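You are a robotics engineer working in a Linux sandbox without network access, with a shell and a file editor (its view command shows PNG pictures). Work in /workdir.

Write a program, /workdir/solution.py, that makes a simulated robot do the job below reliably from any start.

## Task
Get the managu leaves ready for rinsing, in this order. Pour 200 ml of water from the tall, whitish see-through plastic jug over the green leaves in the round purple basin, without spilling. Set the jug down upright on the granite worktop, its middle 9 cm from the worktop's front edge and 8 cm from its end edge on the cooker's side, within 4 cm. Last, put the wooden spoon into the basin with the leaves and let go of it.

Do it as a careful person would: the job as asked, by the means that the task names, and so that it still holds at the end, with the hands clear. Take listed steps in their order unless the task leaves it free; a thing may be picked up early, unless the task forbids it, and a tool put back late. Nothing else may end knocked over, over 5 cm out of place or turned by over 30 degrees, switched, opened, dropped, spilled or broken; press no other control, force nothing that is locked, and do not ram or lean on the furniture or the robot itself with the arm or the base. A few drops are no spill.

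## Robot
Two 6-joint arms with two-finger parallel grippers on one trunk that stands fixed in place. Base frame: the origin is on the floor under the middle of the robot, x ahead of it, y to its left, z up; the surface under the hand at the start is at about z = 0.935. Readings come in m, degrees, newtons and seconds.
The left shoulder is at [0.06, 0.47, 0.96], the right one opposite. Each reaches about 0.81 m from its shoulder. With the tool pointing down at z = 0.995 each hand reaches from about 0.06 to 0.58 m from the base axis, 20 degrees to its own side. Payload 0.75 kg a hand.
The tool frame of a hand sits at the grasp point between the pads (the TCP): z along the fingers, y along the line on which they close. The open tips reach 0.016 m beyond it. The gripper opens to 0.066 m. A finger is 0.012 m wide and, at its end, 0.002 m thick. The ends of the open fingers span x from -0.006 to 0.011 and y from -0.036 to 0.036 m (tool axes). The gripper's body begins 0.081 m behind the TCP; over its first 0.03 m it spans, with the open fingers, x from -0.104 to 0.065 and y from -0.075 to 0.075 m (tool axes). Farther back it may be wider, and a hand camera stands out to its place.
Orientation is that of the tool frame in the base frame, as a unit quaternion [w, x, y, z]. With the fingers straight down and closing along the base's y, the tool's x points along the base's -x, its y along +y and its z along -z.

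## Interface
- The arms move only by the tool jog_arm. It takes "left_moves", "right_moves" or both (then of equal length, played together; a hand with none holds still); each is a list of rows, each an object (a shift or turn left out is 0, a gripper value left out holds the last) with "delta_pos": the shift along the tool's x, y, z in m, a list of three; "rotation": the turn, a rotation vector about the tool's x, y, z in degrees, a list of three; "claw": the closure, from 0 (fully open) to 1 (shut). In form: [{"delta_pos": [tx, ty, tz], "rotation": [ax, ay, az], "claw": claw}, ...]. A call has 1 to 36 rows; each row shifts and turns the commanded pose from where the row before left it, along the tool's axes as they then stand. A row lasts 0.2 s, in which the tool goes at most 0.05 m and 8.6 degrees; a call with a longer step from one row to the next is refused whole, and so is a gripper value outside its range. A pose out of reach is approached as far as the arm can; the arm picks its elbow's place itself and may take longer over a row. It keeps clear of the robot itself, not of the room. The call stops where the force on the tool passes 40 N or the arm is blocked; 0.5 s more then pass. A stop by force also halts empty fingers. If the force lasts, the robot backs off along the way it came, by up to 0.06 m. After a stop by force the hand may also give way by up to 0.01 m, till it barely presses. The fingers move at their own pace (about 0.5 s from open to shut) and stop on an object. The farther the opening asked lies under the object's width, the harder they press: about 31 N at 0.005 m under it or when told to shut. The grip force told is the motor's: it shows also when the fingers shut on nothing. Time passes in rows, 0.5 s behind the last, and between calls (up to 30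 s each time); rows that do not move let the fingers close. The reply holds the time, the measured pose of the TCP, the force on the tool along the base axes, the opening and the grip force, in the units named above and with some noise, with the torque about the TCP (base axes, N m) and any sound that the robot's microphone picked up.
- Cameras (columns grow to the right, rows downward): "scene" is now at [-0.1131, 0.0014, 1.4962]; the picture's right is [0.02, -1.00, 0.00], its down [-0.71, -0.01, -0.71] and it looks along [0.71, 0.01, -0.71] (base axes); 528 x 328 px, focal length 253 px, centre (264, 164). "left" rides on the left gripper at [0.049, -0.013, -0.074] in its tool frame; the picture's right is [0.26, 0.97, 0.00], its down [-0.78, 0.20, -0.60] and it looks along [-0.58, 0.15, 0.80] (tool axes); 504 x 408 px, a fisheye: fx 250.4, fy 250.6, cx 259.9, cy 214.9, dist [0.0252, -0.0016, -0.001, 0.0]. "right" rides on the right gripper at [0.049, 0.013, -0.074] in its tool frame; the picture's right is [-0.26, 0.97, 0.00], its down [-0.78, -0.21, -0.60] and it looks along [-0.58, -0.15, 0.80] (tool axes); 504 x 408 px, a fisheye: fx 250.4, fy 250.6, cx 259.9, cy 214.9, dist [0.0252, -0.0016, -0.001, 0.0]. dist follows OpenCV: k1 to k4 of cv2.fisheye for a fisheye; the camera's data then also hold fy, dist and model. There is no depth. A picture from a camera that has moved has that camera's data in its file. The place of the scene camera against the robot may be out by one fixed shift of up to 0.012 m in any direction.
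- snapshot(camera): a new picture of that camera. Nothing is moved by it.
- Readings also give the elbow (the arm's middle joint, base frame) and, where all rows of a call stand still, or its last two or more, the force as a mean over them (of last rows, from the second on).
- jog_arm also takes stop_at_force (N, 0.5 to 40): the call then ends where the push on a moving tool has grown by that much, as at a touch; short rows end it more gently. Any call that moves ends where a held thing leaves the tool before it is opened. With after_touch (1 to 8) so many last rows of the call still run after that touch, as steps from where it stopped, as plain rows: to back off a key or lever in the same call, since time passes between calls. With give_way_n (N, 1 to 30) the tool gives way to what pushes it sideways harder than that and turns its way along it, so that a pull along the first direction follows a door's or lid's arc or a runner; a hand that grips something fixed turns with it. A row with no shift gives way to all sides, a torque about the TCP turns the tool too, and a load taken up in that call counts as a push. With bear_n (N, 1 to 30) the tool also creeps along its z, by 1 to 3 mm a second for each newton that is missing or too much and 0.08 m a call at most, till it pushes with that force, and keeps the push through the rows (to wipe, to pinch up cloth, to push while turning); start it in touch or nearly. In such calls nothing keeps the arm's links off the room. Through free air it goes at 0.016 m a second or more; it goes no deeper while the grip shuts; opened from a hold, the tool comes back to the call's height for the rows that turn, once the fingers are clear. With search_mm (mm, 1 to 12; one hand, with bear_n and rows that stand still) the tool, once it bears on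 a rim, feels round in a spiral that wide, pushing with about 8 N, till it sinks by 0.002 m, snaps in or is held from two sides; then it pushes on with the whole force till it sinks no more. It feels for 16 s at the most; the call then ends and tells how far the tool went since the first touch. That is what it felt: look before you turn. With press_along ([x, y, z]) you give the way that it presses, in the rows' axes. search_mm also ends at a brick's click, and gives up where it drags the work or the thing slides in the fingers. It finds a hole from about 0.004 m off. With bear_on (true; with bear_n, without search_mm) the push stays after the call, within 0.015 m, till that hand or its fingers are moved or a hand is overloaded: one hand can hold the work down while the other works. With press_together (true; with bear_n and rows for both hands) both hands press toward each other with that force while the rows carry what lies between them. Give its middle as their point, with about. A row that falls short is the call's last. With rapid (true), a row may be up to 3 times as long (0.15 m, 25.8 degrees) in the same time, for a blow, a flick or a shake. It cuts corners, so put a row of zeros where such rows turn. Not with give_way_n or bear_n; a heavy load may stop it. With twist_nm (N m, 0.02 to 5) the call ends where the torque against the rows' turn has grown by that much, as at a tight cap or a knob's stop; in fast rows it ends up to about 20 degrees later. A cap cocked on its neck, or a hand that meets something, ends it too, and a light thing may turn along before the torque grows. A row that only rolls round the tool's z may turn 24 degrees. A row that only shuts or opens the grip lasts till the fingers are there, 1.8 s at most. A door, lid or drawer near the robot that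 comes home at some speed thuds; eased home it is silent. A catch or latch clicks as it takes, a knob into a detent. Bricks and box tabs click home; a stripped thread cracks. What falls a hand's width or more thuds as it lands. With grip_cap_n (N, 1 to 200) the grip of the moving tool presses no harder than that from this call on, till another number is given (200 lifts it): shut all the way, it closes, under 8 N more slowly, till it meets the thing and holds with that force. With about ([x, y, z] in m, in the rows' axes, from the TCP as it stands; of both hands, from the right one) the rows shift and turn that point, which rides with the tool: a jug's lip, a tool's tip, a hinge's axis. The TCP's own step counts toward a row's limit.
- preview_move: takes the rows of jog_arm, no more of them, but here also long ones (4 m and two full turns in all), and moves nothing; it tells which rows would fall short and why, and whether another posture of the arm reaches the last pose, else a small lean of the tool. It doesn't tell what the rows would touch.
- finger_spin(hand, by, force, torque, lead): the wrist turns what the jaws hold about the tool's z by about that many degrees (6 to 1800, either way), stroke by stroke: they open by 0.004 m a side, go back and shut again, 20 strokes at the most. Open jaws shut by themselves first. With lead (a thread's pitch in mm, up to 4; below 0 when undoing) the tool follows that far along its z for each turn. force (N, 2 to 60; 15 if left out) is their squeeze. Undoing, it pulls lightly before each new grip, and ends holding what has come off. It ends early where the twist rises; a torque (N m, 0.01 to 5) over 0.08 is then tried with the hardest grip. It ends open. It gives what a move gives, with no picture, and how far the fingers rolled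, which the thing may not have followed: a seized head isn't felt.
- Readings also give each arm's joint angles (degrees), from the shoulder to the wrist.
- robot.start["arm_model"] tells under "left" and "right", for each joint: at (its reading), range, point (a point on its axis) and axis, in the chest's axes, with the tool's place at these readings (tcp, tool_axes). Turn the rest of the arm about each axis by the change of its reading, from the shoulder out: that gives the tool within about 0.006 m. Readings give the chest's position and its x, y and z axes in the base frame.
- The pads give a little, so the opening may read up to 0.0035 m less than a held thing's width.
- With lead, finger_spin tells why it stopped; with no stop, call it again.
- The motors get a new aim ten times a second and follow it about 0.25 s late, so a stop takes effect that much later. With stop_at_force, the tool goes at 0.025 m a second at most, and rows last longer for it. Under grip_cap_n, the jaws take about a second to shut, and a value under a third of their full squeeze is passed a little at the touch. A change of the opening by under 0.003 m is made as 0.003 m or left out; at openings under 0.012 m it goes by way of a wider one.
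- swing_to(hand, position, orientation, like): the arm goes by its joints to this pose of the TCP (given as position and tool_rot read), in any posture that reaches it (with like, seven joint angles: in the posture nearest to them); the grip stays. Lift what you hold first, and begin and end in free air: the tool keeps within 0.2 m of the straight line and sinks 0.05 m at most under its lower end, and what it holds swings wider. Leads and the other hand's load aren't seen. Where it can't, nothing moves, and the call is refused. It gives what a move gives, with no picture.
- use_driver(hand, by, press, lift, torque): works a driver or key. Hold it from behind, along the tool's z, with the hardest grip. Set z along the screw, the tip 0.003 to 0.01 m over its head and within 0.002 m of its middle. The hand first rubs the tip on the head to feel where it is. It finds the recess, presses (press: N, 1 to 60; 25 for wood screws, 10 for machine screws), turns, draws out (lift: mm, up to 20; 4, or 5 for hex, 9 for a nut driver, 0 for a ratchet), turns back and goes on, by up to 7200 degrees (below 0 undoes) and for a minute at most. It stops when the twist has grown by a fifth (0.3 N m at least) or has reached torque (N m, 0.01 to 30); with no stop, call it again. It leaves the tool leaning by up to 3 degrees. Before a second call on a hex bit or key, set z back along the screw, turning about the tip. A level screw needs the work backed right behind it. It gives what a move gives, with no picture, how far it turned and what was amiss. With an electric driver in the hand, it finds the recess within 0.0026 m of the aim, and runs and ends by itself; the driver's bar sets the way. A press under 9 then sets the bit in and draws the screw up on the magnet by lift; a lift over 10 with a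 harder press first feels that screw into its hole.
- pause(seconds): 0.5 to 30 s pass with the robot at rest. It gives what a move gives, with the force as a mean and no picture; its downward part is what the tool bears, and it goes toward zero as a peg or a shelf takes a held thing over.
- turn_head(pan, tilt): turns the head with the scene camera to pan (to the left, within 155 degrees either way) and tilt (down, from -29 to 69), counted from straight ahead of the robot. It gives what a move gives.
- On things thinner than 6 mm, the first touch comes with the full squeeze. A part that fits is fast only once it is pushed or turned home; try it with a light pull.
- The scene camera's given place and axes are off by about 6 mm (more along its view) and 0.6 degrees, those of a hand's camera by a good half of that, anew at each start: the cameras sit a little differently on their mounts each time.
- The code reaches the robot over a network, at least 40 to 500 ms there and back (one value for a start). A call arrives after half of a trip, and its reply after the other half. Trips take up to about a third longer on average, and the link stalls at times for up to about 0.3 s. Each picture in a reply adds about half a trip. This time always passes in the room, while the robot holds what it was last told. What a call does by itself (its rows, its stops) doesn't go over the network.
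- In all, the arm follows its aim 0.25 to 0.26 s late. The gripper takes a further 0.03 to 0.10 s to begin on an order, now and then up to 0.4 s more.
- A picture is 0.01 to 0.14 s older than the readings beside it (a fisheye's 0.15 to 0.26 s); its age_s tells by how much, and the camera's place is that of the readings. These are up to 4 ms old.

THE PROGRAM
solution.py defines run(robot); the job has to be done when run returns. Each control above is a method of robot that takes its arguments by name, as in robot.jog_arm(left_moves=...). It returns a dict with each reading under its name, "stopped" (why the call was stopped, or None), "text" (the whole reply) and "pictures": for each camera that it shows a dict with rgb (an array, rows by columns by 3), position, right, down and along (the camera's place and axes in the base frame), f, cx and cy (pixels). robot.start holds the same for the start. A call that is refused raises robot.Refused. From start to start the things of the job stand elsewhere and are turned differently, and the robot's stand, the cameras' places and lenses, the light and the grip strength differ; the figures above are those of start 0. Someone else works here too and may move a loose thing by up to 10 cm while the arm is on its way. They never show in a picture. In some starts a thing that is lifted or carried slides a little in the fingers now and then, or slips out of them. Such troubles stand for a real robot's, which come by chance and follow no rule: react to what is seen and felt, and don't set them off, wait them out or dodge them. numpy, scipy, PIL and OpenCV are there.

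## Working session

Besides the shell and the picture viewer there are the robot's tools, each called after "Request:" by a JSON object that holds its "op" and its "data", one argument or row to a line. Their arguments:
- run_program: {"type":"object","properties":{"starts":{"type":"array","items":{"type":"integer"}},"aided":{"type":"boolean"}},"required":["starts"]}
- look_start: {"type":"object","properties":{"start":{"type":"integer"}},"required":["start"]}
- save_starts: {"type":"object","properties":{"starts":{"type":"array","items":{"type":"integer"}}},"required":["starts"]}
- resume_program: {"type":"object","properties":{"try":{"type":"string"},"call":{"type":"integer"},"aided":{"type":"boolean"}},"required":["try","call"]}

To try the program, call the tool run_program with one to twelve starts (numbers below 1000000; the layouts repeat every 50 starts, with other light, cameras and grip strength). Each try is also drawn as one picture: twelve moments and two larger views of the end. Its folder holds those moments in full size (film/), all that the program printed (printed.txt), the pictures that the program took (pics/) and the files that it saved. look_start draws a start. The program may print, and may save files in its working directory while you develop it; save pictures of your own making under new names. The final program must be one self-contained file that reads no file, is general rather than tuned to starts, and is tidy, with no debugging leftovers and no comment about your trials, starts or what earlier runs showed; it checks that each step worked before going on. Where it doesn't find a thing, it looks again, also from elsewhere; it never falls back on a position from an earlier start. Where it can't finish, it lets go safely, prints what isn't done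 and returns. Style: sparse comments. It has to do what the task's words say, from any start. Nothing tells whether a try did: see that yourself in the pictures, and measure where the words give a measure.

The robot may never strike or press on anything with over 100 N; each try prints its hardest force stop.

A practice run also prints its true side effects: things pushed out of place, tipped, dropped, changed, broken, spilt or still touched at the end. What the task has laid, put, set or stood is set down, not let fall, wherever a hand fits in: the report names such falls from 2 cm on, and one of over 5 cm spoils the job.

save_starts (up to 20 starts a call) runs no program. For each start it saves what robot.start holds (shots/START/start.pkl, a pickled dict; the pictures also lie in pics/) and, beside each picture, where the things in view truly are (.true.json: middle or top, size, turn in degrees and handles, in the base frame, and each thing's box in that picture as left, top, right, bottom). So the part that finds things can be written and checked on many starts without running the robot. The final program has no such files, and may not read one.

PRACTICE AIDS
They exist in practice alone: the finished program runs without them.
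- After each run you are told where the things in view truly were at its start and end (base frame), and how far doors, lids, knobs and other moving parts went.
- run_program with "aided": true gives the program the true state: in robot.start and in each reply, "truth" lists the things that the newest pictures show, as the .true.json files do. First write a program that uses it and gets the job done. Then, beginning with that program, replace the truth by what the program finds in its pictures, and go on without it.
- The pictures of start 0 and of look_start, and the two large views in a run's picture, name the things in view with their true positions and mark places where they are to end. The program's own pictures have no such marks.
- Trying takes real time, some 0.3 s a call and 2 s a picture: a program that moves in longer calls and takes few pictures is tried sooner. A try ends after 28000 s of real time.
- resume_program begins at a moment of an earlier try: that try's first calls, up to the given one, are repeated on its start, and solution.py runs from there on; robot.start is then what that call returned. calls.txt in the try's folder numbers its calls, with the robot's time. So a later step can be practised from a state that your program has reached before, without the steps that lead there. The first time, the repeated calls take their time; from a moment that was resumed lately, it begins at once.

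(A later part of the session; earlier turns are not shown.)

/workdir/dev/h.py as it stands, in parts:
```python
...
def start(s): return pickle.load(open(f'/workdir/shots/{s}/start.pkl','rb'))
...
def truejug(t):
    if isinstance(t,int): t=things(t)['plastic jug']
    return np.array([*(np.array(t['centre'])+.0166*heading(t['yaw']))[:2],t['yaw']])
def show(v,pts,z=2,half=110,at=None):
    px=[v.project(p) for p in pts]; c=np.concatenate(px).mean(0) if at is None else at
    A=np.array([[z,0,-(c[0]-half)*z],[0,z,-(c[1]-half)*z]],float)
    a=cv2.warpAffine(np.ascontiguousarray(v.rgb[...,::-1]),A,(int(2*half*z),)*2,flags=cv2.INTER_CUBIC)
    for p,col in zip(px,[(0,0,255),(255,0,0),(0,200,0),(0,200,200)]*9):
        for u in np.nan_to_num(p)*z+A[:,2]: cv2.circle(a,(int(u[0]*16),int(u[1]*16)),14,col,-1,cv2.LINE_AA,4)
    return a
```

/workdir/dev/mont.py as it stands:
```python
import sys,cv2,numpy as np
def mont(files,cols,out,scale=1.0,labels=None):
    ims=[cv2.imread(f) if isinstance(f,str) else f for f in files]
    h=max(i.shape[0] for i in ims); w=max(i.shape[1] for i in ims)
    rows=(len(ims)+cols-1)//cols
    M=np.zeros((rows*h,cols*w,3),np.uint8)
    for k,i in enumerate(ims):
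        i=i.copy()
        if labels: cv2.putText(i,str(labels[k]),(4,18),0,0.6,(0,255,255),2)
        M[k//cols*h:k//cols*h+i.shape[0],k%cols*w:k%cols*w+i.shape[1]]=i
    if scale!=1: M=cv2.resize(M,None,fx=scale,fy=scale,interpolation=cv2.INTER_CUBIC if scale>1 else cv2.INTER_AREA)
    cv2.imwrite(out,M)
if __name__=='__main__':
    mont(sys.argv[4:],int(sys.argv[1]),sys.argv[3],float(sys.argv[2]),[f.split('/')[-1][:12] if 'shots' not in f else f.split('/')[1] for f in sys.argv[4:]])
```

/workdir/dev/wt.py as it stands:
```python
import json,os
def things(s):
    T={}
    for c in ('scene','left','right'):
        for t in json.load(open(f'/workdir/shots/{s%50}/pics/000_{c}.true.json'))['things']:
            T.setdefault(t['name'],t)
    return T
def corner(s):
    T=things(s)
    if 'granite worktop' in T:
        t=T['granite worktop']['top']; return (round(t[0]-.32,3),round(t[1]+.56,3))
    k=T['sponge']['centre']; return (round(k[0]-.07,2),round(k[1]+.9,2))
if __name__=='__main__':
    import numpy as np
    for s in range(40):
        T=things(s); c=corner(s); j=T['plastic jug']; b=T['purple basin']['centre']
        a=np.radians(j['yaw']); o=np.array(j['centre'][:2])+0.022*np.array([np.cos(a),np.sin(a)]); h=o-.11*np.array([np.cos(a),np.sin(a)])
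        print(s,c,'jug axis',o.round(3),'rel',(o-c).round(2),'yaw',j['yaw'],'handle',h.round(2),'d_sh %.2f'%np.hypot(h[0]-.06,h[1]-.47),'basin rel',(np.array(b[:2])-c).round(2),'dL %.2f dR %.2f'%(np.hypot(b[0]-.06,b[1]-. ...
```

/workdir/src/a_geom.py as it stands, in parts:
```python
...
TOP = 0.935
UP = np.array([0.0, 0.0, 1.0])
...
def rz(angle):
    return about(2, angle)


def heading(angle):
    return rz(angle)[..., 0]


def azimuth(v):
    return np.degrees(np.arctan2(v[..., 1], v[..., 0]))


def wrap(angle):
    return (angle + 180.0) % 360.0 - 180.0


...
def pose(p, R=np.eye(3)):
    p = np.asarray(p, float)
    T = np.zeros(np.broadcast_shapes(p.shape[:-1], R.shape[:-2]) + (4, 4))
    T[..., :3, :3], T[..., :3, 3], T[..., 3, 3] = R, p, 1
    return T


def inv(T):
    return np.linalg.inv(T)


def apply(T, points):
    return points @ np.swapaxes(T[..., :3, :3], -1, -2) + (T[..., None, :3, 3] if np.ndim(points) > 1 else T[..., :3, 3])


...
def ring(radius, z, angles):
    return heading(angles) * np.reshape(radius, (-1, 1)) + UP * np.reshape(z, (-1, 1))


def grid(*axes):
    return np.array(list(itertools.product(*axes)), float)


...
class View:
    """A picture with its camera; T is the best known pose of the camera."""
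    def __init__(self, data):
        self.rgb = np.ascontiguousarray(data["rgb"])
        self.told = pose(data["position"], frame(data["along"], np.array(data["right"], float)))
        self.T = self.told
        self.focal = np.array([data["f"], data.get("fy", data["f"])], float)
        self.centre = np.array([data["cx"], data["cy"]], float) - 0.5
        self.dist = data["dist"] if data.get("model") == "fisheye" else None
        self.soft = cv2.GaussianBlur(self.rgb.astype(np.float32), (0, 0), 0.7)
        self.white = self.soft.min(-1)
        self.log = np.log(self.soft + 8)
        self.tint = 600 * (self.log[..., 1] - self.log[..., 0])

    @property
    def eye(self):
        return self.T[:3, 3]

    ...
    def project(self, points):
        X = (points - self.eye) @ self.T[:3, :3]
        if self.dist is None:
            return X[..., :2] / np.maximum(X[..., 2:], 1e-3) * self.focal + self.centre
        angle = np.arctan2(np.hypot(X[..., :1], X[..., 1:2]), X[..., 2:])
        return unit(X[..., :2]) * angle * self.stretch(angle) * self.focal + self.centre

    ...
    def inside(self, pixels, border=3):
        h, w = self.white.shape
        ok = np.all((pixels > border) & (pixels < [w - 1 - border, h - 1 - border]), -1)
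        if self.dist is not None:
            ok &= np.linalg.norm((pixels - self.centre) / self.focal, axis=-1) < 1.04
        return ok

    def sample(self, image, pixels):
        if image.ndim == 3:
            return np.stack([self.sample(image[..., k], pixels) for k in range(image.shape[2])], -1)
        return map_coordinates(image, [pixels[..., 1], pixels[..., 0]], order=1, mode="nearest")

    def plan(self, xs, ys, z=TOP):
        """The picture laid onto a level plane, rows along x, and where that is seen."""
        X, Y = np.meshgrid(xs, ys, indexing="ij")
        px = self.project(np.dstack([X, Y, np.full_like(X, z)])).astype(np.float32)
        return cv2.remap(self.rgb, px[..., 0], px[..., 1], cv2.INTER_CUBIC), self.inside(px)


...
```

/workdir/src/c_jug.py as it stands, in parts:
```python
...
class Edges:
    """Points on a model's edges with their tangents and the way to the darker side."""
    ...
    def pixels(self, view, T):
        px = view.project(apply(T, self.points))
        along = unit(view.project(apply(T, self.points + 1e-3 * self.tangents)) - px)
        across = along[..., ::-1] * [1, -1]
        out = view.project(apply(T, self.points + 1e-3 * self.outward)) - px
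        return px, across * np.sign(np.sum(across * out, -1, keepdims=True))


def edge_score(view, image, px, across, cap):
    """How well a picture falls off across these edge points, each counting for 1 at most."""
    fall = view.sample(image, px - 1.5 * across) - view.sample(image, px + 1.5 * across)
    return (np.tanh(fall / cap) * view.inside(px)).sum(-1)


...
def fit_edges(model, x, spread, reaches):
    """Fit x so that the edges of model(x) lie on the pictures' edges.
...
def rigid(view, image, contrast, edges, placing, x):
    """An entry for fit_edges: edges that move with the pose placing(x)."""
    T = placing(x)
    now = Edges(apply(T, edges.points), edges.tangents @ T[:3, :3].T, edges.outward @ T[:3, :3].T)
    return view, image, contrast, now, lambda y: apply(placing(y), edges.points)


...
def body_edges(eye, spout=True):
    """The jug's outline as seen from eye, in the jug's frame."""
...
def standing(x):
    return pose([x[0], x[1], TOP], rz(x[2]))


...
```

```bash
cd /workdir; cat dev/e5.py dev/e6.py; python3 dev/wt.py; cat shots/0/pics/000_scene.true.json | head -c 3500
```

```text
CAL={0:(np.array([-0.667,-0.195,0.154,-2.318,-2.871,-6.092]),np.array([-0.011-.002,-0.008-.006,-0.003]))}
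LOG=[]
def cmd(p,R,near):
    dq,sh=CAL[0]; Q=ik('left',p-sh,R)
    if not Q: raise RuntimeError(f'no ik {p}')
    q=min(Q,key=lambda q:np.abs(q-near).sum())-dq
    return q
def true_pose(A):
    dq,sh=CAL[0]; p0,R0=fk('left',A.q); p1,R1=fk('left',A.q+dq); return A.mp+p1-p0+sh,R1@R0.T@A.mR
def jugstate(robot,A,tag,cam='scene'):
    d=robot.snapshot(camera=cam); t=thing(d,'plastic jug'); p,R=true_pose(A)
    LOG.append((tag,A.d,d)); pickle.dump(LOG,open('log.pkl','wb')); print(tag,'jug',t and [t[k] for k in t if k not in('name','size')],'open',A.d['left_opening'],A.d['left_ft_torque'],'q',A.q, [k for k in A.d if 'sound' in k or 'hear' in k])
def line(A,p,R,settle=0,n=8,**kw):
    p0,R0=true_pose(A); v=rotvec(R0.T@R); q=A.q; P=[]
    for t in np.linspace(0,1,n+1)[1:]:
        q=cmd(p0+(p-p0)*t,R0@rot(v*t),q); P.append(fk('left',q))
    A.p,A.R=A.mp.copy(),A.mR.copy(); d=A.go(P,**kw)
    for i in range(settle):
        A.p,A.R=A.mp.copy(),A.mR.copy(); d=A.go(P[-1:],rest=1)
    return d
def run(robot):
    L=Arm(robot,'left')
    t=thing(robot.start,'plastic jug'); c=np.array(t['centre']); Rj=Rz(t['yaw']); o=c+Rj@[0.0166,0,0]; o[2]=.935; b=thing(robot.start,'purple basin')['centre']
    cyl=[(o[0],o[1],.07,1.15),(*(o+Rj@[-.09,0,0])[:2],.02,1.15),(b[0],b[1],.135,1.055)]
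    beta=BETA
    z=np.array([0,np.cos(np.radians(beta)),-np.sin(np.radians(beta))]); G=frame(z,[0,0,-1]); g=np.array([-.106,0,ZG])+z*DEEP
    R=Rj@G; p=o+Rj@g
    q=cmd(p-R[:,2]*.12,R,L.q); print(q)
    L.go([(L.p+[-.06,.03,0],L.R)],claw=0.42)
    goq(L,q,cyl); line(L,p-R[:,2]*.06,R,1)
    line(L,p,R,1,step=.01); jugstate(robot,L,'at')
    L.grip(1.0,3); jugstate(robot,L,'shut')
    p,R=true_pose(L); G=Rj.T@R; g=Rj.T@(p-o)
    line(L,p+[0,0,.05],R,step=.005); jugstate(robot,L,'lift')
    lip=np.array([.077,0,.212]); psi=-105
    def tool(l,psi,th):
        Q=Rz(psi)@Ry(th); return l+Q@(g-lip),Q@G
    d=Rz(psi)@[1,0,0]; l=np.array([b[0],b[1],1.125])-.01*d+[-.01,.01,0]
    A=Arm(robot,'right'); eye=l+d*.15+[0,0,.16]
    goq(A,find_view('right',eye,l-d*.06,[],A.q,(25,30)),[])
    line(L,*tool(l+[0,0,.08]-.16*d,psi,0),step=.015,turn=3); jugstate(robot,L,'over')
    line(L,*tool(l+[0,0,.05]-.05*d,psi,45),step=.015,turn=3); jugstate(robot,L,'45','right')
    line(L,*tool(l,psi,64),step=.015,turn=2); jugstate(robot,L,'60','right')
    for th in range(68,81,1):
        p1,R1=fk('left',cmd(*tool(l,psi,th),L.q)); L.go([(p1,R1)],turn=.5,rest=5); jugstate(robot,L,th,'right'); robot.snapshot(camera='scene')
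    robot.snapshot(camera='scene')
    line(L,*tool(l+[0,0,.05]-.05*d,psi,45),step=.015,turn=3)
    line(L,*tool(l+[0,0,.08]-.16*d,psi,0),step=.015,turn=3); jugstate(robot,L,'over')
CAL={0:(np.array([-0.667,-0.195,0.154,-2.318,-2.871,-6.092]),np.array([-0.011-.002,-0.008-.006,-0.003]))}
LOG=[]
def cmd(p,R,near):
    dq,sh=CAL[0]; Q=ik('left',p-sh,R)
    if not Q: raise RuntimeError(f'no ik {p}')
    q=min(Q,key=lambda q:np.abs(q-near).sum())-dq
    return q
def true_pose(A):
    dq,sh=CAL[0]; p0,R0=fk('left',A.q); p1,R1=fk('left',A.q+dq); return A.mp+p1-p0+sh,R1@R0.T@A.mR
def jugstate(robot,A,tag,cam='scene'):
    d=robot.snapshot(camera=cam); t=thing(d,'plastic jug'); p,R=true_pose(A)
    LOG.append((tag,A.d,d)); pickle.dump(LOG,open('log.pkl','wb')); print(tag,'jug',t and [t[k] for k in t if k not in('name','size')],'open',A.d['left_opening'],A.d['left_ft_torque'],'q',A.q, [k for k in A.d if 'sound' in k or 'hear' in k])
def line(A,p,R,settle=0,n=8,**kw):
    p0,R0=true_pose(A); v=rotvec(R0.T@R); q=A.q; P=[]
    for t in np.linspace(0,1,n+1)[1:]:
        q=cmd(p0+(p-p0)*t,R0@rot(v*t),q); P.append(fk('left',q))
    A.p,A.R=A.mp.copy(),A.mR.copy(); d=A.go(P,**kw)
    for i in range(settle):
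        A.p,A.R=A.mp.copy(),A.mR.copy(); d=A.go(P[-1:],rest=1)
    return d
def run(robot):
    L=Arm(robot,'left')
    t=thing(robot.start,'plastic jug'); c=np.array(t['centre']); Rj=Rz(t['yaw']); o=c+Rj@[0.0166,0,0]; o[2]=.935; b=thing(robot.start,'purple basin')['centre']
    cyl=[(o[0],o[1],.07,1.15),(*(o+Rj@[-.09,0,0])[:2],.02,1.15),(b[0],b[1],.135,1.055)]
    beta=BETA
    z=np.array([0,np.cos(np.radians(beta)),-np.sin(np.radians(beta))]); G=frame(z,[0,0,-1]); g=np.array([-.106,0,ZG])+z*DEEP
    R=Rj@G; p=o+Rj@g
    q=cmd(p-R[:,2]*.12,R,L.q); print(q)
    L.go([(L.p+[-.06,.03,0],L.R)],claw=0.42)
    goq(L,q,cyl); line(L,p-R[:,2]*.06,R,1)
    line(L,p,R,1,step=.01); jugstate(robot,L,'at')
    L.grip(1.0,3); jugstate(robot,L,'shut')
    p,R=true_pose(L); G=Rj.T@R; g=Rj.T@(p-o)
    line(L,p+[0,0,.05],R,step=.005); jugstate(robot,L,'lift')
    lip=np.array([.077,0,.212]); psi=-105
    def tool(l,psi,th):
        Q=Rz(psi)@Ry(th); return l+Q@(g-lip),Q@G
    d=Rz(psi)@[1,0,0]; l=np.array([.42,.30,1.10])
    line(L,*tool(l+[0,0,.11]-.04*d,psi,0),step=.015,turn=3)
    line(L,*tool(l+[0,0,.07]-.02*d,psi,45),step=.015,turn=3)
    line(L,*tool(l,psi,70),step=.015,turn=2)
    line(L,*tool(l,psi,TH),step=.015,turn=.5); L.take(robot.pause(seconds=10)); jugstate(robot,L,'end')
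    line(L,*tool(l+[0,0,.07]-.02*d,psi,45),step=.015,turn=3)
    line(L,*tool(l+[0,0,.11]-.04*d,psi,0),step=.015,turn=3)
    line(L,p+[0,0,.05],R,step=.015,turn=3)
    line(L,p,R,step=.005); L.grip(.42,3); jugstate(robot,L,'down')
    line(L,p-R[:,2]*.13,R); L.grip(0)
    log=[]
    for eye in ([.44,.31,1.33],[.46,.34,1.32],[.43,.28,1.32]):
        q=find_view('left',np.array(eye),o+[0,0,.05],cyl,L.q,(25,30,15)); print(q)
        if q is not None and goq(L,q,cyl,rest=2): log.append((L.d,robot.snapshot(camera='left')['pictures']['left']))
    pickle.dump(log,open('log2.pkl','wb'))
0 (0.29, 0.38) jug axis [0.471 0.292] rel [ 0.18 -0.09] yaw -86.0 handle [0.46 0.4 ] d_sh 0.41 basin rel [ 0.15 -0.34] dL 0.57 dR 0.64 gap 0.065
1 (0.29, 0.33) jug axis [0.417 0.194] rel [ 0.13 -0.14] yaw -176.0 handle [0.53 0.2 ] d_sh 0.54 basin rel [ 0.14 -0.41] dL 0.66 dR 0.53 gap 0.086
2 (0.29, 0.38) jug axis [0.411 0.273] rel [ 0.12 -0.11] yaw -11.0 handle [0.3  0.29] d_sh 0.30 basin rel [ 0.13 -0.43] dL 0.63 dR 0.56 gap 0.130
3 (0.29, 0.28) jug axis [0.428 0.226] rel [ 0.14 -0.05] yaw 157.0 handle [0.53 0.18] d_sh 0.55 basin rel [ 0.1  -0.36] dL 0.64 dR 0.52 gap 0.113
4 (0.24, 0.38) jug axis [0.461 0.276] rel [ 0.22 -0.1 ] yaw 10.0 handle [0.35 0.26] d_sh 0.36 basin rel [ 0.15 -0.38] dL 0.57 dR 0.57 gap 0.094
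5 (0.29, 0.38) jug axis [0.584 0.309] rel [ 0.29 -0.07] yaw -19.0 handle [0.48 0.34] d_sh 0.44 basin rel [ 0.18 -0.33] dL 0.59 dR 0.66 gap 0.094
6 (0.29, 0.38) jug axis [0.55  0.285] rel [ 0.26 -0.09] yaw -89.0 handle [0.55 0.39] d_sh 0.49 basin rel [ 0.18 -0.33] dL 0.59 dR 0.66 gap 0.060
7 (0.34, 0.33) jug axis [0.553 0.249] rel [ 0.21 -0.08] yaw 11.0 handle [0.44 0.23] d_sh 0.45 basin rel [ 0.12 -0.43] dL 0.70 dR 0.54 gap 0.172
8 (0.34, 0.38) jug axis [0.562 0.324] rel [ 0.22 -0.06] yaw 81.0 handle [0.55 0.22] d_sh 0.55 basin rel [ 0.18 -0.33] dL 0.63 dR 0.69 gap 0.089
9 (0.29, 0.33) jug axis [0.47  0.235] rel [ 0.18 -0.1 ] yaw -124.0 handle [0.53 0.33] d_sh 0.49 basin rel [ 0.13 -0.38] dL 0.63 dR 0.56 gap 0.098
10 (0.24, 0.38) jug axis [0.456 0.326] rel [ 0.22 -0.05] yaw 9.0 handle [0.35 0.31] d_sh 0.33 basin rel [ 0.12 -0.39] dL 0.57 dR 0.55 gap 0.161
11 (0.29, 0.33) jug axis [0.483 0.233] rel [ 0.19 -0.1 ] yaw -72.0 handle [0.45 0.34] d_sh 0.41 basin rel [ 0.18 -0.33] dL 0.63 dR 0.62 gap 0.046
12 (0.29, 0.43) jug axis [0.383 0.327] rel [ 0.09 -0.1 ] yaw -89.0 handle [0.38 0.44] d_sh 0.32 basin rel [ 0.18 -0.33] dL 0.56 dR 0.70 gap 0.057
13 (0.29, 0.38) jug axis [0.544 0.321] rel [ 0.25 -0.06] yaw 176.0 handle [0.65 0.31] d_sh 0.61 basin rel [ 0.11 -0.39] dL 0.59 dR 0.57 gap 0.175
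14 (0.24, 0.23) jug axis [0.422 0.139] rel [ 0.18 -0.09] yaw -136.0 handle [0.5  0.22] d_sh 0.51 basin rel [ 0.13 -0.36] dL 0.67 dR 0.46 gap 0.080
15 (0.29, 0.38) jug axis [0.469 0.306] rel [ 0.18 -0.07] yaw 0.0 handle [0.36 0.31] d_sh 0.34 basin rel [ 0.17 -0.33] dL 0.58 dR 0.65 gap 0.064
16 (0.29, 0.38) jug axis [0.502 0.256] rel [ 0.21 -0.12] yaw -120.0 handle [0.56 0.35] d_sh 0.51 basin rel [ 0.15 -0.4 ] dL 0.62 dR 0.58 gap 0.099
17 (0.29, 0.28) jug axis [0.359 0.188] rel [ 0.07 -0.09] yaw -83.0 handle [0.35 0.3 ] d_sh 0.33 basin rel [ 0.14 -0.38] dL 0.68 dR 0.53 gap 0.105
18 (0.24, 0.38) jug axis [0.405 0.288] rel [ 0.17 -0.09] yaw -172.0 handle [0.51 0.3 ] d_sh 0.48 basin rel [ 0.18 -0.33] dL 0.56 dR 0.63 gap 0.052
19 (0.34, 0.33) jug axis [0.506 0.22 ] rel [ 0.17 -0.11] yaw 180.0 handle [0.62 0.22] d_sh 0.61 basin rel [ 0.15 -0.33] dL 0.64 dR 0.64 gap 0.029
20 (0.44, 0.33) jug axis [0.527 0.248] rel [ 0.09 -0.08] yaw 168.0 handle [0.64 0.22] d_sh 0.63 basin rel [ 0.11 -0.35] dL 0.69 dR 0.67 gap 0.079
21 (0.29, 0.33) jug axis [0.534 0.262] rel [ 0.24 -0.07] yaw -169.0 handle [0.64 0.28] d_sh 0.61 basin rel [ 0.11 -0.35] dL 0.60 dR 0.56 gap 0.123
22 (0.29, 0.43) jug axis [0.47  0.335] rel [ 0.18 -0.09] yaw -108.0 handle [0.5  0.44] d_sh 0.45 basin rel [ 0.18 -0.33] dL 0.56 dR 0.70 gap 0.048
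23 (0.29, 0.28) jug axis [0.429 0.197] rel [ 0.14 -0.08] yaw 20.0 handle [0.33 0.16] d_sh 0.41 basin rel [ 0.18 -0.33] dL 0.67 dR 0.59 gap 0.064
24 (0.24, 0.33) jug axis [0.288 0.285] rel [ 0.05 -0.04] yaw 90.0 handle [0.29 0.18] d_sh 0.37 basin rel [ 0.16 -0.34] dL 0.59 dR 0.57 gap 0.129
25 (0.29, 0.38) jug axis [0.483 0.27 ] rel [ 0.19 -0.11] yaw -53.0 handle [0.42 0.36] d_sh 0.37 basin rel [ 0.12 -0.37] dL 0.58 dR 0.59 gap 0.085
26 (0.24, 0.38) jug axis [0.493 0.31 ] rel [ 0.25 -0.07] yaw -170.0 handle [0.6  0.33] d_sh 0.56 basin rel [ 0.18 -0.33] dL 0.56 dR 0.63 gap 0.082
27 (0.24, 0.23) jug axis [0.364 0.128] rel [ 0.12 -0.1 ] yaw -175.0 handle [0.47 0.14] d_sh 0.53 basin rel [ 0.18 -0.33] dL 0.68 dR 0.52 gap 0.049
28 (0.34, 0.33) jug axis [0.596 0.262] rel [ 0.26 -0.07] yaw 17.0 handle [0.49 0.23] d_sh 0.49 basin rel [ 0.13 -0.34] dL 0.63 dR 0.61 gap 0.114
29 (0.39, 0.38) jug axis [0.515 0.264] rel [ 0.12 -0.12] yaw -1.0 handle [0.41 0.27] d_sh 0.40 basin rel [ 0.11 -0.36] dL 0.63 dR 0.66 gap 0.056
30 (0.34, 0.33) jug axis [0.503 0.233] rel [ 0.16 -0.1 ] yaw -81.0 handle [0.49 0.34] d_sh 0.45 basin rel [ 0.17 -0.43] dL 0.73 dR 0.58 gap 0.143
31 (0.34, 0.33) jug axis [0.396 0.231] rel [ 0.06 -0.1 ] yaw -93.0 handle [0.4  0.34] d_sh 0.37 basin rel [ 0.12 -0.39] dL 0.66 dR 0.58 gap 0.107
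32 (0.34, 0.33) jug axis [0.506 0.22 ] rel [ 0.17 -0.11] yaw 180.0 handle [0.62 0.22] d_sh 0.61 basin rel [ 0.15 -0.33] dL 0.64 dR 0.64 gap 0.026
33 (0.29, 0.28) jug axis [0.413 0.179] rel [ 0.12 -0.1 ] yaw -100.0 handle [0.43 0.29] d_sh 0.41 basin rel [ 0.17 -0.37] dL 0.68 dR 0.55 gap 0.079
34 (0.24, 0.33) jug axis [0.34 0.26] rel [ 0.1  -0.07] yaw -172.0 handle [0.45 0.28] d_sh 0.44 basin rel [ 0.18 -0.33] dL 0.60 dR 0.59 gap 0.086
35 (0.29, 0.43) jug axis [0.429 0.376] rel [ 0.14 -0.05] yaw -171.0 handle [0.54 0.39] d_sh 0.48 basin rel [ 0.18 -0.33] dL 0.56 dR 0.70 gap 0.092
36 (0.29, 0.38) jug axis [0.443 0.291] rel [ 0.15 -0.09] yaw 6.0 handle [0.33 0.28] d_sh 0.33 basin rel [ 0.18 -0.33] dL 0.59 dR 0.66 gap 0.056
37 (0.29, 0.33) jug axis [0.542 0.277] rel [ 0.25 -0.05] yaw 97.0 handle [0.56 0.17] d_sh 0.58 basin rel [ 0.16 -0.33] dL 0.61 dR 0.61 gap 0.099
38 (0.29, 0.43) jug axis [0.437 0.31 ] rel [ 0.15 -0.12] yaw 1.0 handle [0.33 0.31] d_sh 0.31 basin rel [ 0.12 -0.39] dL 0.55 dR 0.62 gap 0.079
39 (0.39, 0.38) jug axis [0.535 0.245] rel [ 0.14 -0.13] yaw -109.0 handle [0.57 0.35] d_sh 0.52 basin rel [ 0.15 -0.38] dL 0.67 dR 0.67 gap 0.051
{"time_s": 0.0, "things": [{"name": "plastic jug", "centre": [0.469, 0.314, 1.041], "size": [0.192, 0.124, 0.212], "yaw": -86.0, "tilt": 0, "foot_top_z": [0.935, 1.147], "box": [115, 88, 189, 168]}, {"name": "purple basin", "centre": [0.44, 0.039, 0.993], "size": [0.266, 0.262, 0.116], "yaw": 88.0, "tilt": 0, "foot_top_z": [0.935, 1.051], "box": [200, 109, 303, 195]}, {"name": "granite worktop", "top": [0.61, -0.18, 0.935], "size": [0.58, 1.08], "yaw": -180.0, "box": [125, 86, 528, 217]}, {"name": "wooden spoon", "centre": [0.45, -0.25, 0.943], "size": [0.299, 0.048, 0.016], "yaw": 180.0, "tilt": 0, "foot_top_z": [0.935, 0.951],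 "handles": [[0.509, -0.25, 0.941]], "box": [336, 134, 364, 204]}, {"name": "sponge", "centre": [0.36, -0.52, 0.951], "corners": [[0.382, -0.569, 0.938], [0.397, -0.481, 0.938], [0.338, -0.471, 0.952], [0.323, -0.559, 0.964]], "top_z": 0.967, "box": [427, 173, 474, 202]}, {"name": "enamel mug", "centre": [0.4, -0.4, 0.975], "size": [0.118, 0.086, 0.08], "yaw": -140.0, "tilt": 0, "foot_top_z": [0.935, 1.015], "handles": [[0.356, -0.437, 0.986]], "box": [381, 147, 428, 186]}, {"name": "cereal bowl", "centre": [0.41, -0.66, 0.969], "size": [0.15, 0.148, 0.068], "yaw": -180.0, "tilt": 0, "foot_top_z": [0.935, 1.003], "box": [468, 145, 528, 189]}, {"name": "enamel mug", "centre": [0.53, -0.38, 0.975], "size": [0.118, 0.086, 0.08], "yaw": -60.0, "tilt": 0, "foot_top_z": [0.935, 1.015], "handles": [[0.558, -0.429, 0.986]], "box": [364, 124, 400, 159]}, {"name": "kettle switch", "centre": [0.583, -0.647, 0.973], "handles": [[0.579, -0.65, 0.977]], "moves": "turns", "axis": [0.5, -0.87, 0.0], "pivot": [0.617, -0.628, 0.973], "now": 0.0, "shut_open": [0.0, 14.0], "box": [448, 126, 465, 136]}, {"name": "kettle lid", "centre": [0.681, -0.595, 1.15], "handles": [[0.68, -0.579, 1.173]], "moves": "turns", "axis": [1.0, 0.0, 0.0], "pivot": [0.68, -0.654, 1.15], "now": -0.0, "shut_open": [0.0, 82.0], "box": [437, 58, 480, 78]}, {"name": "kettle", "centre": [0.68, -0.623, 1.049], "size": [0.219, 0.156, 0.196], "yaw": -90.0, "tilt": 0, "foot_top_z": [0.951, 1.147], "handles": [[0.68, -0.717, 1.064]], "box": [404, 63, 492, 133]}]}
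```

```bash
cd /workdir; python3 dev/mont.py 4 0.9 dev/a.png $(for i in 0 1 2 3 4 5 6 7 8 9 10 11 12 13 14 15; do echo shots/$i/pics/000_scene.png; done)
```

```text
(no output)
```

View /workdir/dev/a.png

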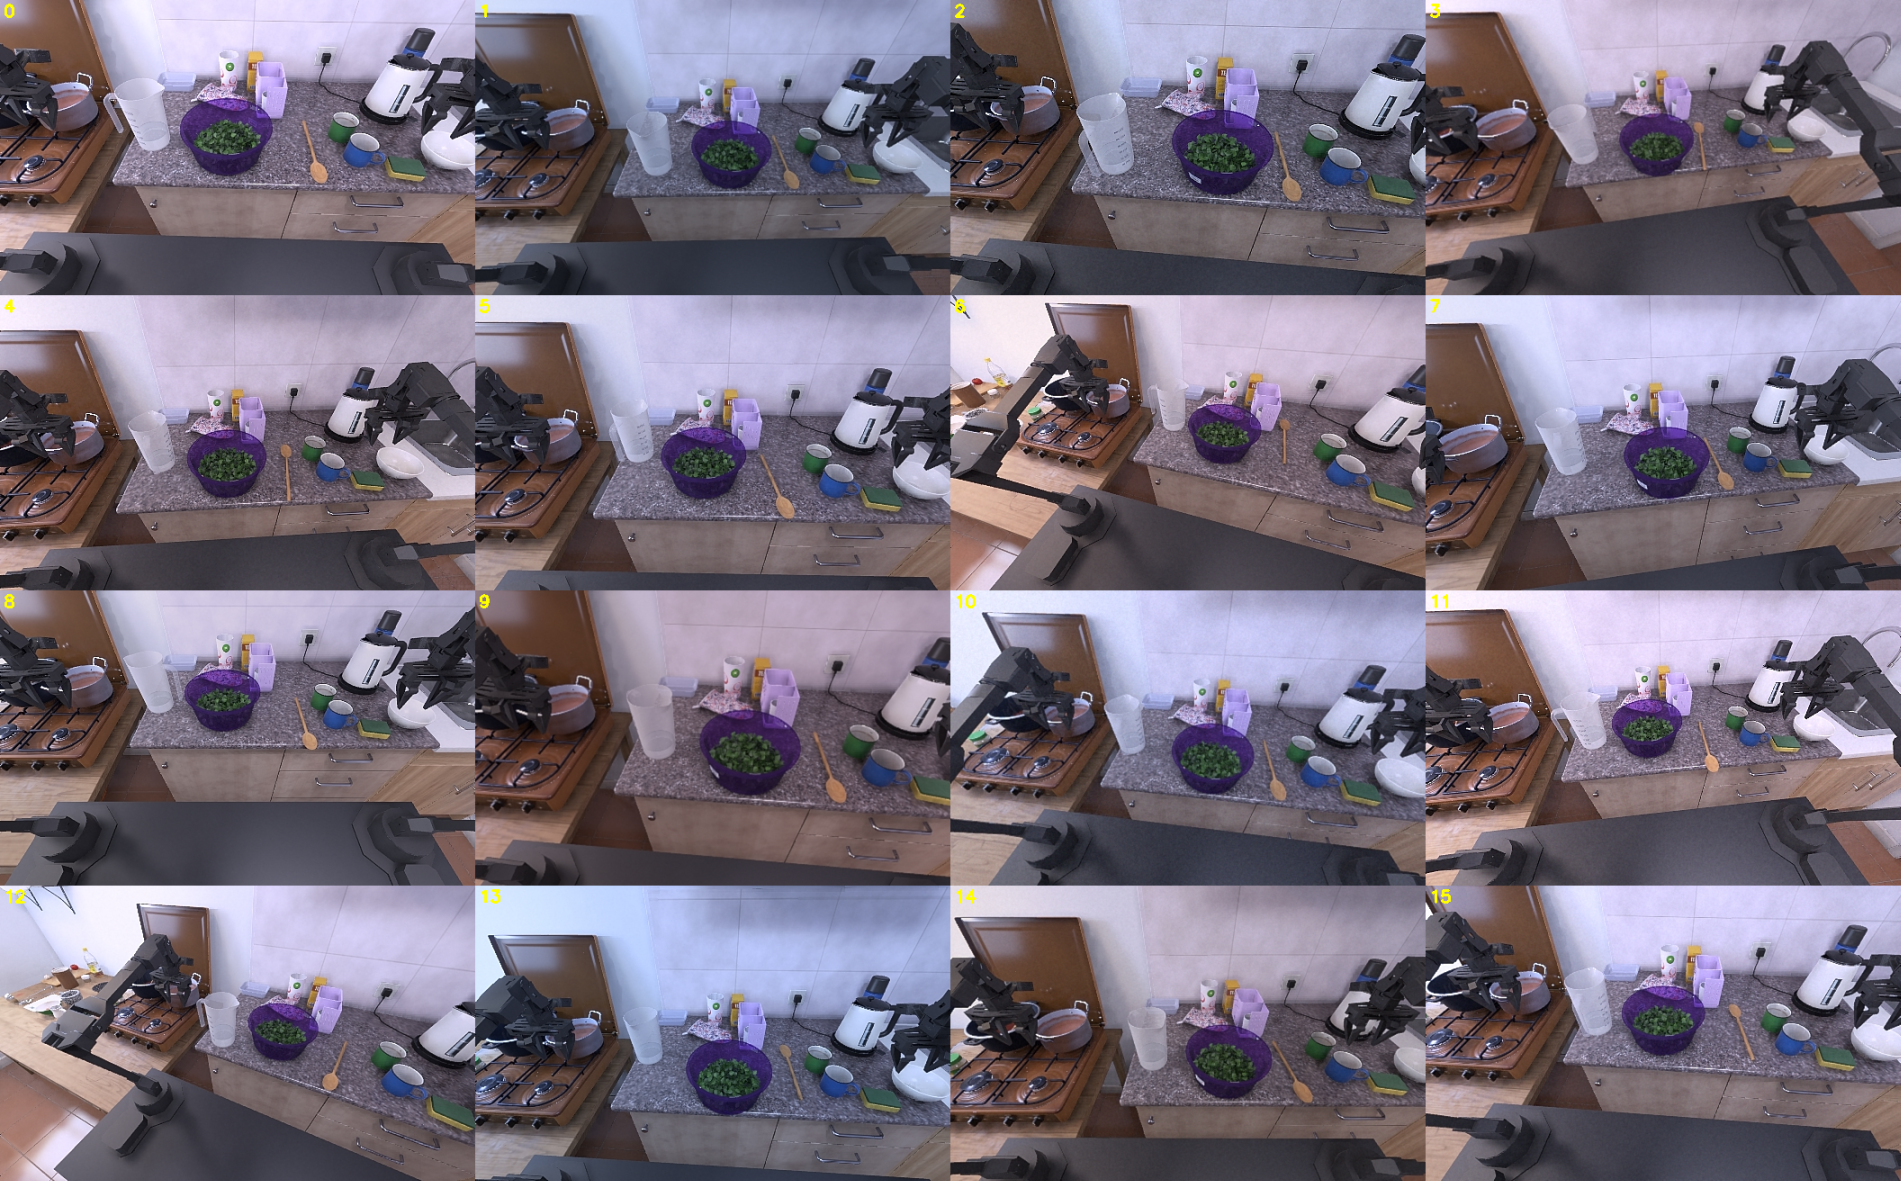

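```bash
cd /workdir; cat > dev/t.py <<'E'
exec(open('/workdir/dev/h.py').read())
ims=[]
for s in (0,3,9,12):
    d=start(s)
    for c in ('scene','left'):
        v=View(d['pictures'][c])
        xs=np.arange(0.15,0.95,.002); ys=np.arange(-.6,.6,.002) if c=='scene' else np.arange(0.0,.7,.002)
        f,seen=v.plan(xs,ys); f=f[::-1,::-1,::-1].copy()
        cx,cy=corner(s); cv2.circle(f,(int((ys[-1]-cy)/.002),int((xs[-1]-cx)/.002)),3,(0,0,255),-1)
        ims.append(f)
rows=[np.hstack(ims[i:i+4]) for i in (0,4)]
cv2.imwrite('dev/a.png',np.vstack(rows))
E
python3 dev/t.py
```

```text
(no output)
```

View /workdir/dev/a.png

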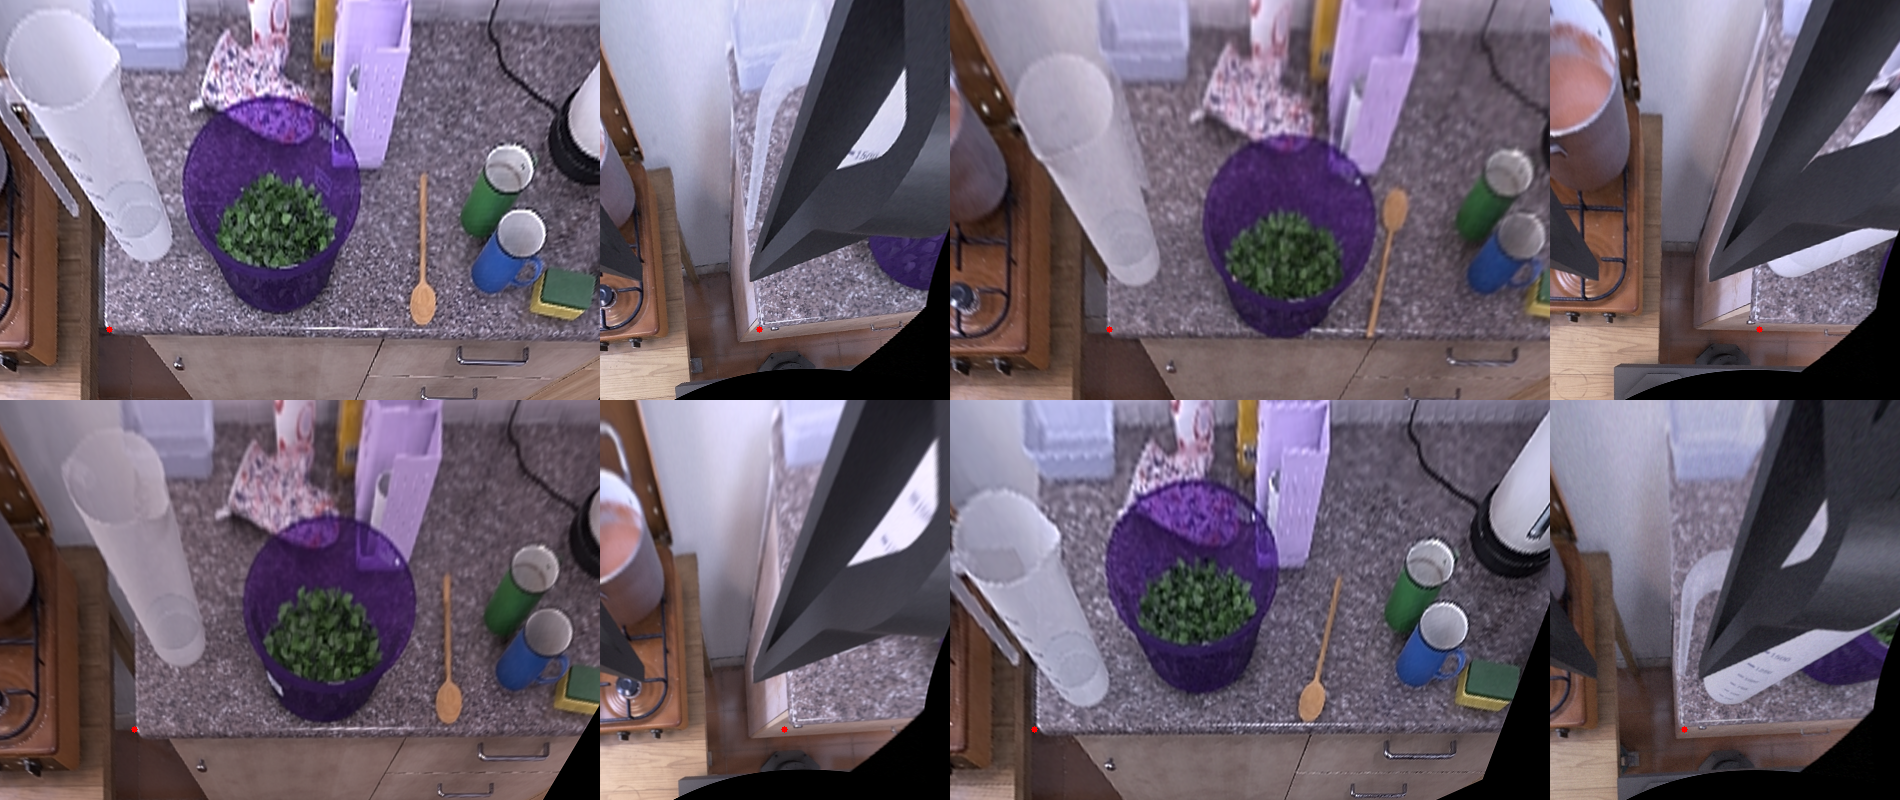

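```bash
cd /workdir; python3 - <<'E'
import re
p='src/a_geom.py'; s=open(p).read()
s=s.replace("""        self.tint = 600 * (self.log[..., 1] - self.log[..., 0])
""","""        self.tint = 600 * (self.log[..., 1] - self.log[..., 0])
        self.purple = self.log @ np.float32([50, -100, 50])
        self.orange = self.log @ np.float32([100, 0, -100])
""")
open(p,'w').write(s)
E
cat > src/d_find.py <<'E'


# ---------------------------------------------------------------- finding things

BASIN_RIM, BASIN_FOOT, BASIN_HEIGHT, LEAVES_HEIGHT = 0.133, 0.095, 0.116, 0.04
SPOON_LENGTH, SPOON_AXIS = 0.299, 0.006


def search_round(view, image, contrast, outline, xs, ys):
    """The best place for a round thing with this outline, and the share of the outline that shows there."""
    best = (None, -1.0)
    places = grid(xs, ys, [TOP])
    away = np.linalg.norm((view.eye - places)[:, :2], axis=1)
    for band in np.unique(np.round(away / 0.04)):
        part = places[np.round(away / 0.04) == band]
        edges = outline(np.array([0.04 * band + 1e-3, 0, view.eye[2] - TOP]))
        px, across = edges.pixels(view, pose(part, rz(azimuth(view.eye - part))))
        score = edge_score(view, image, px, across, contrast) / len(edges.points)
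        if score.max() > best[1]:
            best = part[np.argmax(score), :2], score.max()
    return best


def basin_edges(eye):
    a = np.arange(0.0, 360.0, 5.0)
    facing = heading(a) @ eye - BASIN_FOOT - (BASIN_RIM - BASIN_FOOT) * eye[2] / BASIN_HEIGHT
    return (Edges(ring(BASIN_RIM, BASIN_HEIGHT - 0.002, a), heading(a + 90), heading(a), facing < 0)
            + Edges(ring(BASIN_FOOT, 0.003, a), heading(a + 90), heading(a), facing > 0.03))


def find_basin(view):
    """The middle of the purple basin's foot, or None."""
    place, share = search_round(view, view.purple, 20, basin_edges, np.arange(0.2, 0.8, 0.008), np.arange(-0.4, 0.4, 0.008))
    if share < 0.25:
        return None

    def placing(y):
        return standing([*y, 0])

    def model(y):
        return [rigid(view, view.purple, 25, basin_edges(apply(inv(placing(y)), view.eye)), placing, y)]

    return placing(fit_edges(model, place, np.array([0.02, 0.02]), (4, 3, 2))[0])[:3, 3]


def spot_jug(view):
    """The middle of the jug's foot, from its body's outline alone, or None."""
    place, share = search_round(view, view.white, 20, lambda eye: body_edges(eye, False),
                                np.arange(0.2, 0.76, 0.005), np.arange(-0.1, 0.56, 0.005))
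    return np.append(place, TOP) if share > 0.3 else None


def find_corner(views):
    """Where the speckled granite ends at the front and on the left, or None."""
    step, band = 0.002, 12
    xs, ys = np.arange(0.1, 0.8, step), np.arange(-0.1, 0.62, step)
    granite = 0
    for view in views:
        flat, seen = view.plan(xs, ys)
        grey = np.log(flat.astype(np.float32).mean(-1) + 25)
        grain = np.sqrt(np.maximum(cv2.cornerMinEigenVal(grey - cv2.GaussianBlur(grey, (0, 0), 3), 5), 0))
        granite = granite + seen * np.clip(grain / np.percentile(grain[seen], 80), 0, 1) / len(views)
    total = cv2.integral(granite)
    i, j = np.meshgrid(np.arange(band, len(xs) - 130), np.arange(130, len(ys) - band), indexing="ij")

    def mean(i0, i1, j0, j1):
        return (total[i1, j1] - total[i0, j1] - total[i1, j0] + total[i0, j0]) / ((i1 - i0) * (j1 - j0))

    front = mean(i, i + band, j - 130, j) - mean(i - band, i, j - 130, j + band)
    end = mean(i, i + 60, j - band, j) - mean(i - band, i + 60, j, j + band)
    k = np.unravel_index(np.argmax(front + end), i.shape)
    return np.array([xs[i[k]], ys[j[k]], TOP]) if min(front[k], end[k]) > 0.1 else None


def find_spoon(view):
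    """The wooden spoon lying on the worktop: a pose at its middle with x toward its bowl, or None."""
    step = 0.002
    xs, ys = np.arange(0.1, 0.9, step), np.arange(-0.65, 0.5, step)
    points = grid(xs, ys, [TOP + SPOON_AXIS]).reshape(len(xs), len(ys), 3)
    px = view.project(points)
    orange = view.sample(view.orange, px)
    orange = (orange - cv2.morphologyEx(orange, cv2.MORPH_OPEN, np.ones((35, 35), np.uint8))) * view.inside(px)
    bright = view.sample(view.soft[..., 0], px)
    count, labels = cv2.connectedComponents(((orange > 35) & (bright > 70)).astype(np.uint8))
    best = (None, 0.05)
    for k in np.nonzero(np.bincount(labels.ravel())[1:] > 400)[0] + 1:
        blob = points[labels == k]
        way = np.linalg.svd(blob - blob.mean(0), full_matrices=False)[2][0]
        along, across = (blob - blob.mean(0)) @ way, (blob - blob.mean(0)) @ np.cross(UP, way)
        if along.max() > -along.min():
            way, along, across = -way, -along, -across
        bowl = along > along.max() - 0.08
        error = abs(np.ptp(along) - SPOON_LENGTH) + abs(np.ptp(across[bowl]) - 0.05) + max(np.ptp(across[~bowl]) - 0.035, 0)
        if error < best[1]:
            best = pose(blob.mean(0) + way * (along.max() + along.min()) / 2, rz(azimuth(way))), error
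    return best[0]
E
cat > dev/t.py <<'E'
exec(open('/workdir/dev/h.py').read())
for s in range(40):
    d=start(s); v=View(d['pictures']['scene']); T=things(s); t0=time.time()
    b=find_basin(v); t1=time.time()
    pl,sh=search_round(v, v.white, 20, lambda eye: body_edges(eye, False),np.arange(0.2, 0.76, 0.005), np.arange(-0.1, 0.56, 0.005)); t2=time.time()
    c=find_corner([v]); sp=find_spoon(v); t3=time.time()
    f=lambda a,b: None if a is None else ((np.array(a)[:2]-np.array(b)[:2])*1000).round().astype(int)
    print(s,'basin',f(b,T['purple basin']['centre']),'jug',f(pl,truejug(s)),'%.2f'%sh,'corner',f(c,corner(s)),'spoon',sp is not None and (f(sp[:3,3],T['wooden spoon']['centre']),int(wrap(azimuth(sp[:3,0])-T['wooden spoon']['yaw']))),'%.1f %.1f %.1f'%(t1-t0,t2-t1,t3-t2))
E
python3 dev/t.py
```

```text
0 basin [8 9] jug [5 8] 0.86 corner [-12  16] spoon (array([-8,  6]), 0) 0.2 0.7 0.2
1 basin [-38   3] jug [-17   0] 0.85 corner [-26   6] spoon (array([-23,   3]), 0) 0.1 0.4 0.1
2 basin [6 1] jug [5 6] 0.90 corner [-14   8] spoon (array([-1,  4]), 0) 0.1 0.4 0.1Traceback (most recent call last):
  File "/workdir/dev/t.py", line 6, in <module>
    c=find_corner([v]); sp=find_spoon(v); t3=time.time()
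                           ~~~~~~~~~~^^^
  File "<string>", line 662, in find_spoon
    return _methods._ptp(a, axis=axis, out=out, **kwargs)
           ~~~~~~~~~~~~~^^^^^^^^^^^^^^^^^^^^^^^^^^^^^^^^^
    umr_maximum(a, axis, None, out, keepdims),
    ~~~~~~~~~~~^^^^^^^^^^^^^^^^^^^^^^^^^^^^^^
ValueError: zero-size array to reduction operation maximum which has no identity
```

```bash
cd /workdir; python3 - <<'E'
p='src/d_find.py'; s=open(p).read()
s=s.replace("""        error = abs(np.ptp(along) - SPOON_LENGTH) + abs(np.ptp(across[bowl]) - 0.05) + max(np.ptp(across[~bowl]) - 0.035, 0)
""","""        if bowl.all():
            continue
        error = abs(np.ptp(along) - SPOON_LENGTH) + abs(np.ptp(across[bowl]) - 0.05) + max(np.ptp(across[~bowl]) - 0.035, 0)
""")
open(p,'w').write(s)
E
python3 dev/t.py | cut -c1-110
```

```text
0 basin [8 9] jug [5 8] 0.86 corner [-12  16] spoon (array([-8,  6]), 0) 0.2 0.7 0.2
1 basin [-38   3] jug [-17   0] 0.85 corner [-26   6] spoon (array([-23,   3]), 0) 0.2 0.6 0.2
2 basin [6 1] jug [5 6] 0.90 corner [-14   8] spoon (array([-1,  4]), 0) 0.2 0.7 0.2
3 basin [-26  11] jug [-13   7] 0.87 corner [-22  14] spoon (array([-9, 13]), 0) 0.2 0.6 0.2
4 basin [16  0] jug [15  5] 0.84 corner [-2 16] spoon (array([9, 2]), 0) 0.2 0.6 0.2
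5 basin [  4 -13] jug [  1 -11] 0.61 corner [-10  -6] spoon (array([-5, -9]), 0) 0.2 0.6 0.2
6 basin [-30  -5] jug [-20 -10] 0.65 corner [-28  -6] spoon (array([-11,  -4]), 0) 0.2 0.6 0.2
7 basin [4 2] jug [3 7] 0.80 corner [-22   6] spoon (array([-7, -2]), 0) 0.2 0.6 0.2
8 basin [-19   6] jug [13 12] 0.73 corner [-14  20] spoon (array([-2, -1]), 0) 0.2 0.6 0.2
9 basin [-5  2] jug [-8  1] 0.82 corner [-20   4] spoon (array([-7,  7]), 1) 0.2 0.7 0.2
10 basin [-1 -5] jug [-5 -1] 0.88 corner [ -20 -186] spoon (array([-11,  -4]), 0) 0.2 0.5 0.1
11 basin [-31  -2] jug [-11  -3] 0.77 corner [-26  -4] spoon (array([-11,  -6]), 0) 0.2 0.6 0.2
12 basin [-17   0] jug [-3 -2] 0.92 corner [-16   8] spoon (array([0, 6]), 0) 0.2 0.6 0.2
13 basin [  8 -14] jug [  1 -10] 0.77 corner [-10  -6] spoon (array([  2, -12]), -1) 0.2 0.6 0.2
14 basin [ 3 -6] jug [-6 -2] 0.83 corner [-12   6] spoon (array([-3, -2]), 0) 0.2 0.6 0.2
15 basin [-22  -6] jug [ 1 -6] 0.91 corner [ -14 -166] spoon (array([-3, -3]), -1) 0.2 0.6 0.2
16 basin [-28  10] jug [-15   4] 0.72 corner [-24   6] spoon (array([-8, 12]), 0) 0.2 0.6 0.2
17 basin [-18  -4] jug [ -8 -14] 0.94 corner [-20   0] spoon (array([-8,  2]), 0) 0.2 0.6 0.2
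18 basin [0 9] jug [-1  1] 0.89 corner [-6 16] spoon (array([-2, 13]), 0) 0.2 0.6 0.2
19 basin [-38   2] jug [-16   0] 0.81 corner [-32  10] spoon (array([-23,   5]), -1) 0.2 0.6 0.2
20 basin [-21  -2] jug [7 4] 0.92 corner [-270   80] spoon (array([-20,  -7]), 0) 0.2 0.5 0.1
21 basin [-5 -8] jug [-10  -8] 0.75 corner [-20  -2] spoon (array([-11,  -2]), 0) 0.1 0.4 0.1
22 basin [-13  -9] jug [  3 -10] 0.91 corner [-6  0] spoon (array([ 0, -6]), 0) 0.1 0.5 0.1
23 basin [13  2] jug [11 10] 0.89 corner [-14  18] spoon (array([3, 5]), 0) 0.1 0.4 0.1
24 basin [-32   3] jug [-13   0] 0.92 corner [-22 -86] spoon (array([-22,  13]), 0) 0.1 0.5 0.1
25 basin [-20   4] jug [-10   0] 0.73 corner [-20   4] spoon (array([0, 4]), 0) 0.1 0.5 0.1
26 basin [11 -3] jug [11  9] 0.80 corner [-6 12] spoon (array([-5,  0]), 0) 0.1 0.4 0.1
27 basin [-3 -7] jug [-14  -4] 0.93 corner [-20   4] spoon (array([-2, -3]), 0) 0.1 0.5 0.1
28 basin [ 31 -10] jug [24  4] 0.69 corner [-2  2] spoon (array([ 19, -11]), 0) 0.1 0.4 0.1
29 basin [  3 -10] jug [ 0 -9] 0.87 corner [-18  -8] spoon (array([ 0, -6]), 0) 0.1 0.5 0.1
30 basin [ -2 -10] jug [ 2 -9] 0.78 corner [-14   0] spoon False 0.1 0.4 0.1
31 basin [-38   4] jug [-26 -11] 0.84 corner [ -34 -144] spoon (array([-32,  12]), 1) 0.1 0.4 0.1
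32 basin [-30   4] jug [-16   0] 0.81 corner [-20   2] spoon (array([-14,   8]), 0) 0.1 0.5 0.1
33 basin [-28   4] jug [-19  -5] 0.86 corner [-26   6] spoon (array([-13,   4]), 1) 0.1 0.5 0.1
34 basin [ 3 -9] jug [-1 -1] 0.95 corner [-18   4] spoon (array([-6, -6]), 0) 0.1 0.5 0.1
35 basin [-30  -1] jug [-10  -1] 0.95 corner [-22   8] spoon (array([-15,   6]), 0) 0.1 0.5 0.1
36 basin [-31   2] jug [-18  -6] 0.90 corner [-26   0] spoon (array([-20,  12]), 0) 0.1 0.5 0.1
37 basin [-10  -3] jug [-18   4] 0.68 corner [-28   4] spoon (array([-14,   0]), 0) 0.2 0.5 0.1
38 basin [10  4] jug [13  5] 0.89 corner [-8 12] spoon (array([1, 4]), 0) 0.1 0.5 0.1
39 basin [-17   4] jug [3 5] 0.74 corner [ 148 -166] spoon (array([-4,  5]), 0) 0.2 0.6 0.1
```

```bash
cd /workdir; cat > dev/t.py <<'E'
exec(open('/workdir/dev/h.py').read())
print({tuple(things(s)['purple basin']['size']) for s in range(40)},{tuple(things(s)['plastic jug']['size']) for s in range(40)},{tuple(things(s)['wooden spoon']['size']) for s in range(40)})
ims=[]
for s in (1,8,15,19,30,39):
    d=start(s); v=View(d['pictures']['scene']); b=find_basin(v)
    e=basin_edges(v.eye-b); ims.append(show(v,[e.points+b],z=4,half=70))
mont(ims,3,'dev/a.png')
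E
python3 dev/t.py
```

```text
{(0.266, 0.262, 0.116)} {(0.192, 0.124, 0.212)} {(0.299, 0.048, 0.016)}
```

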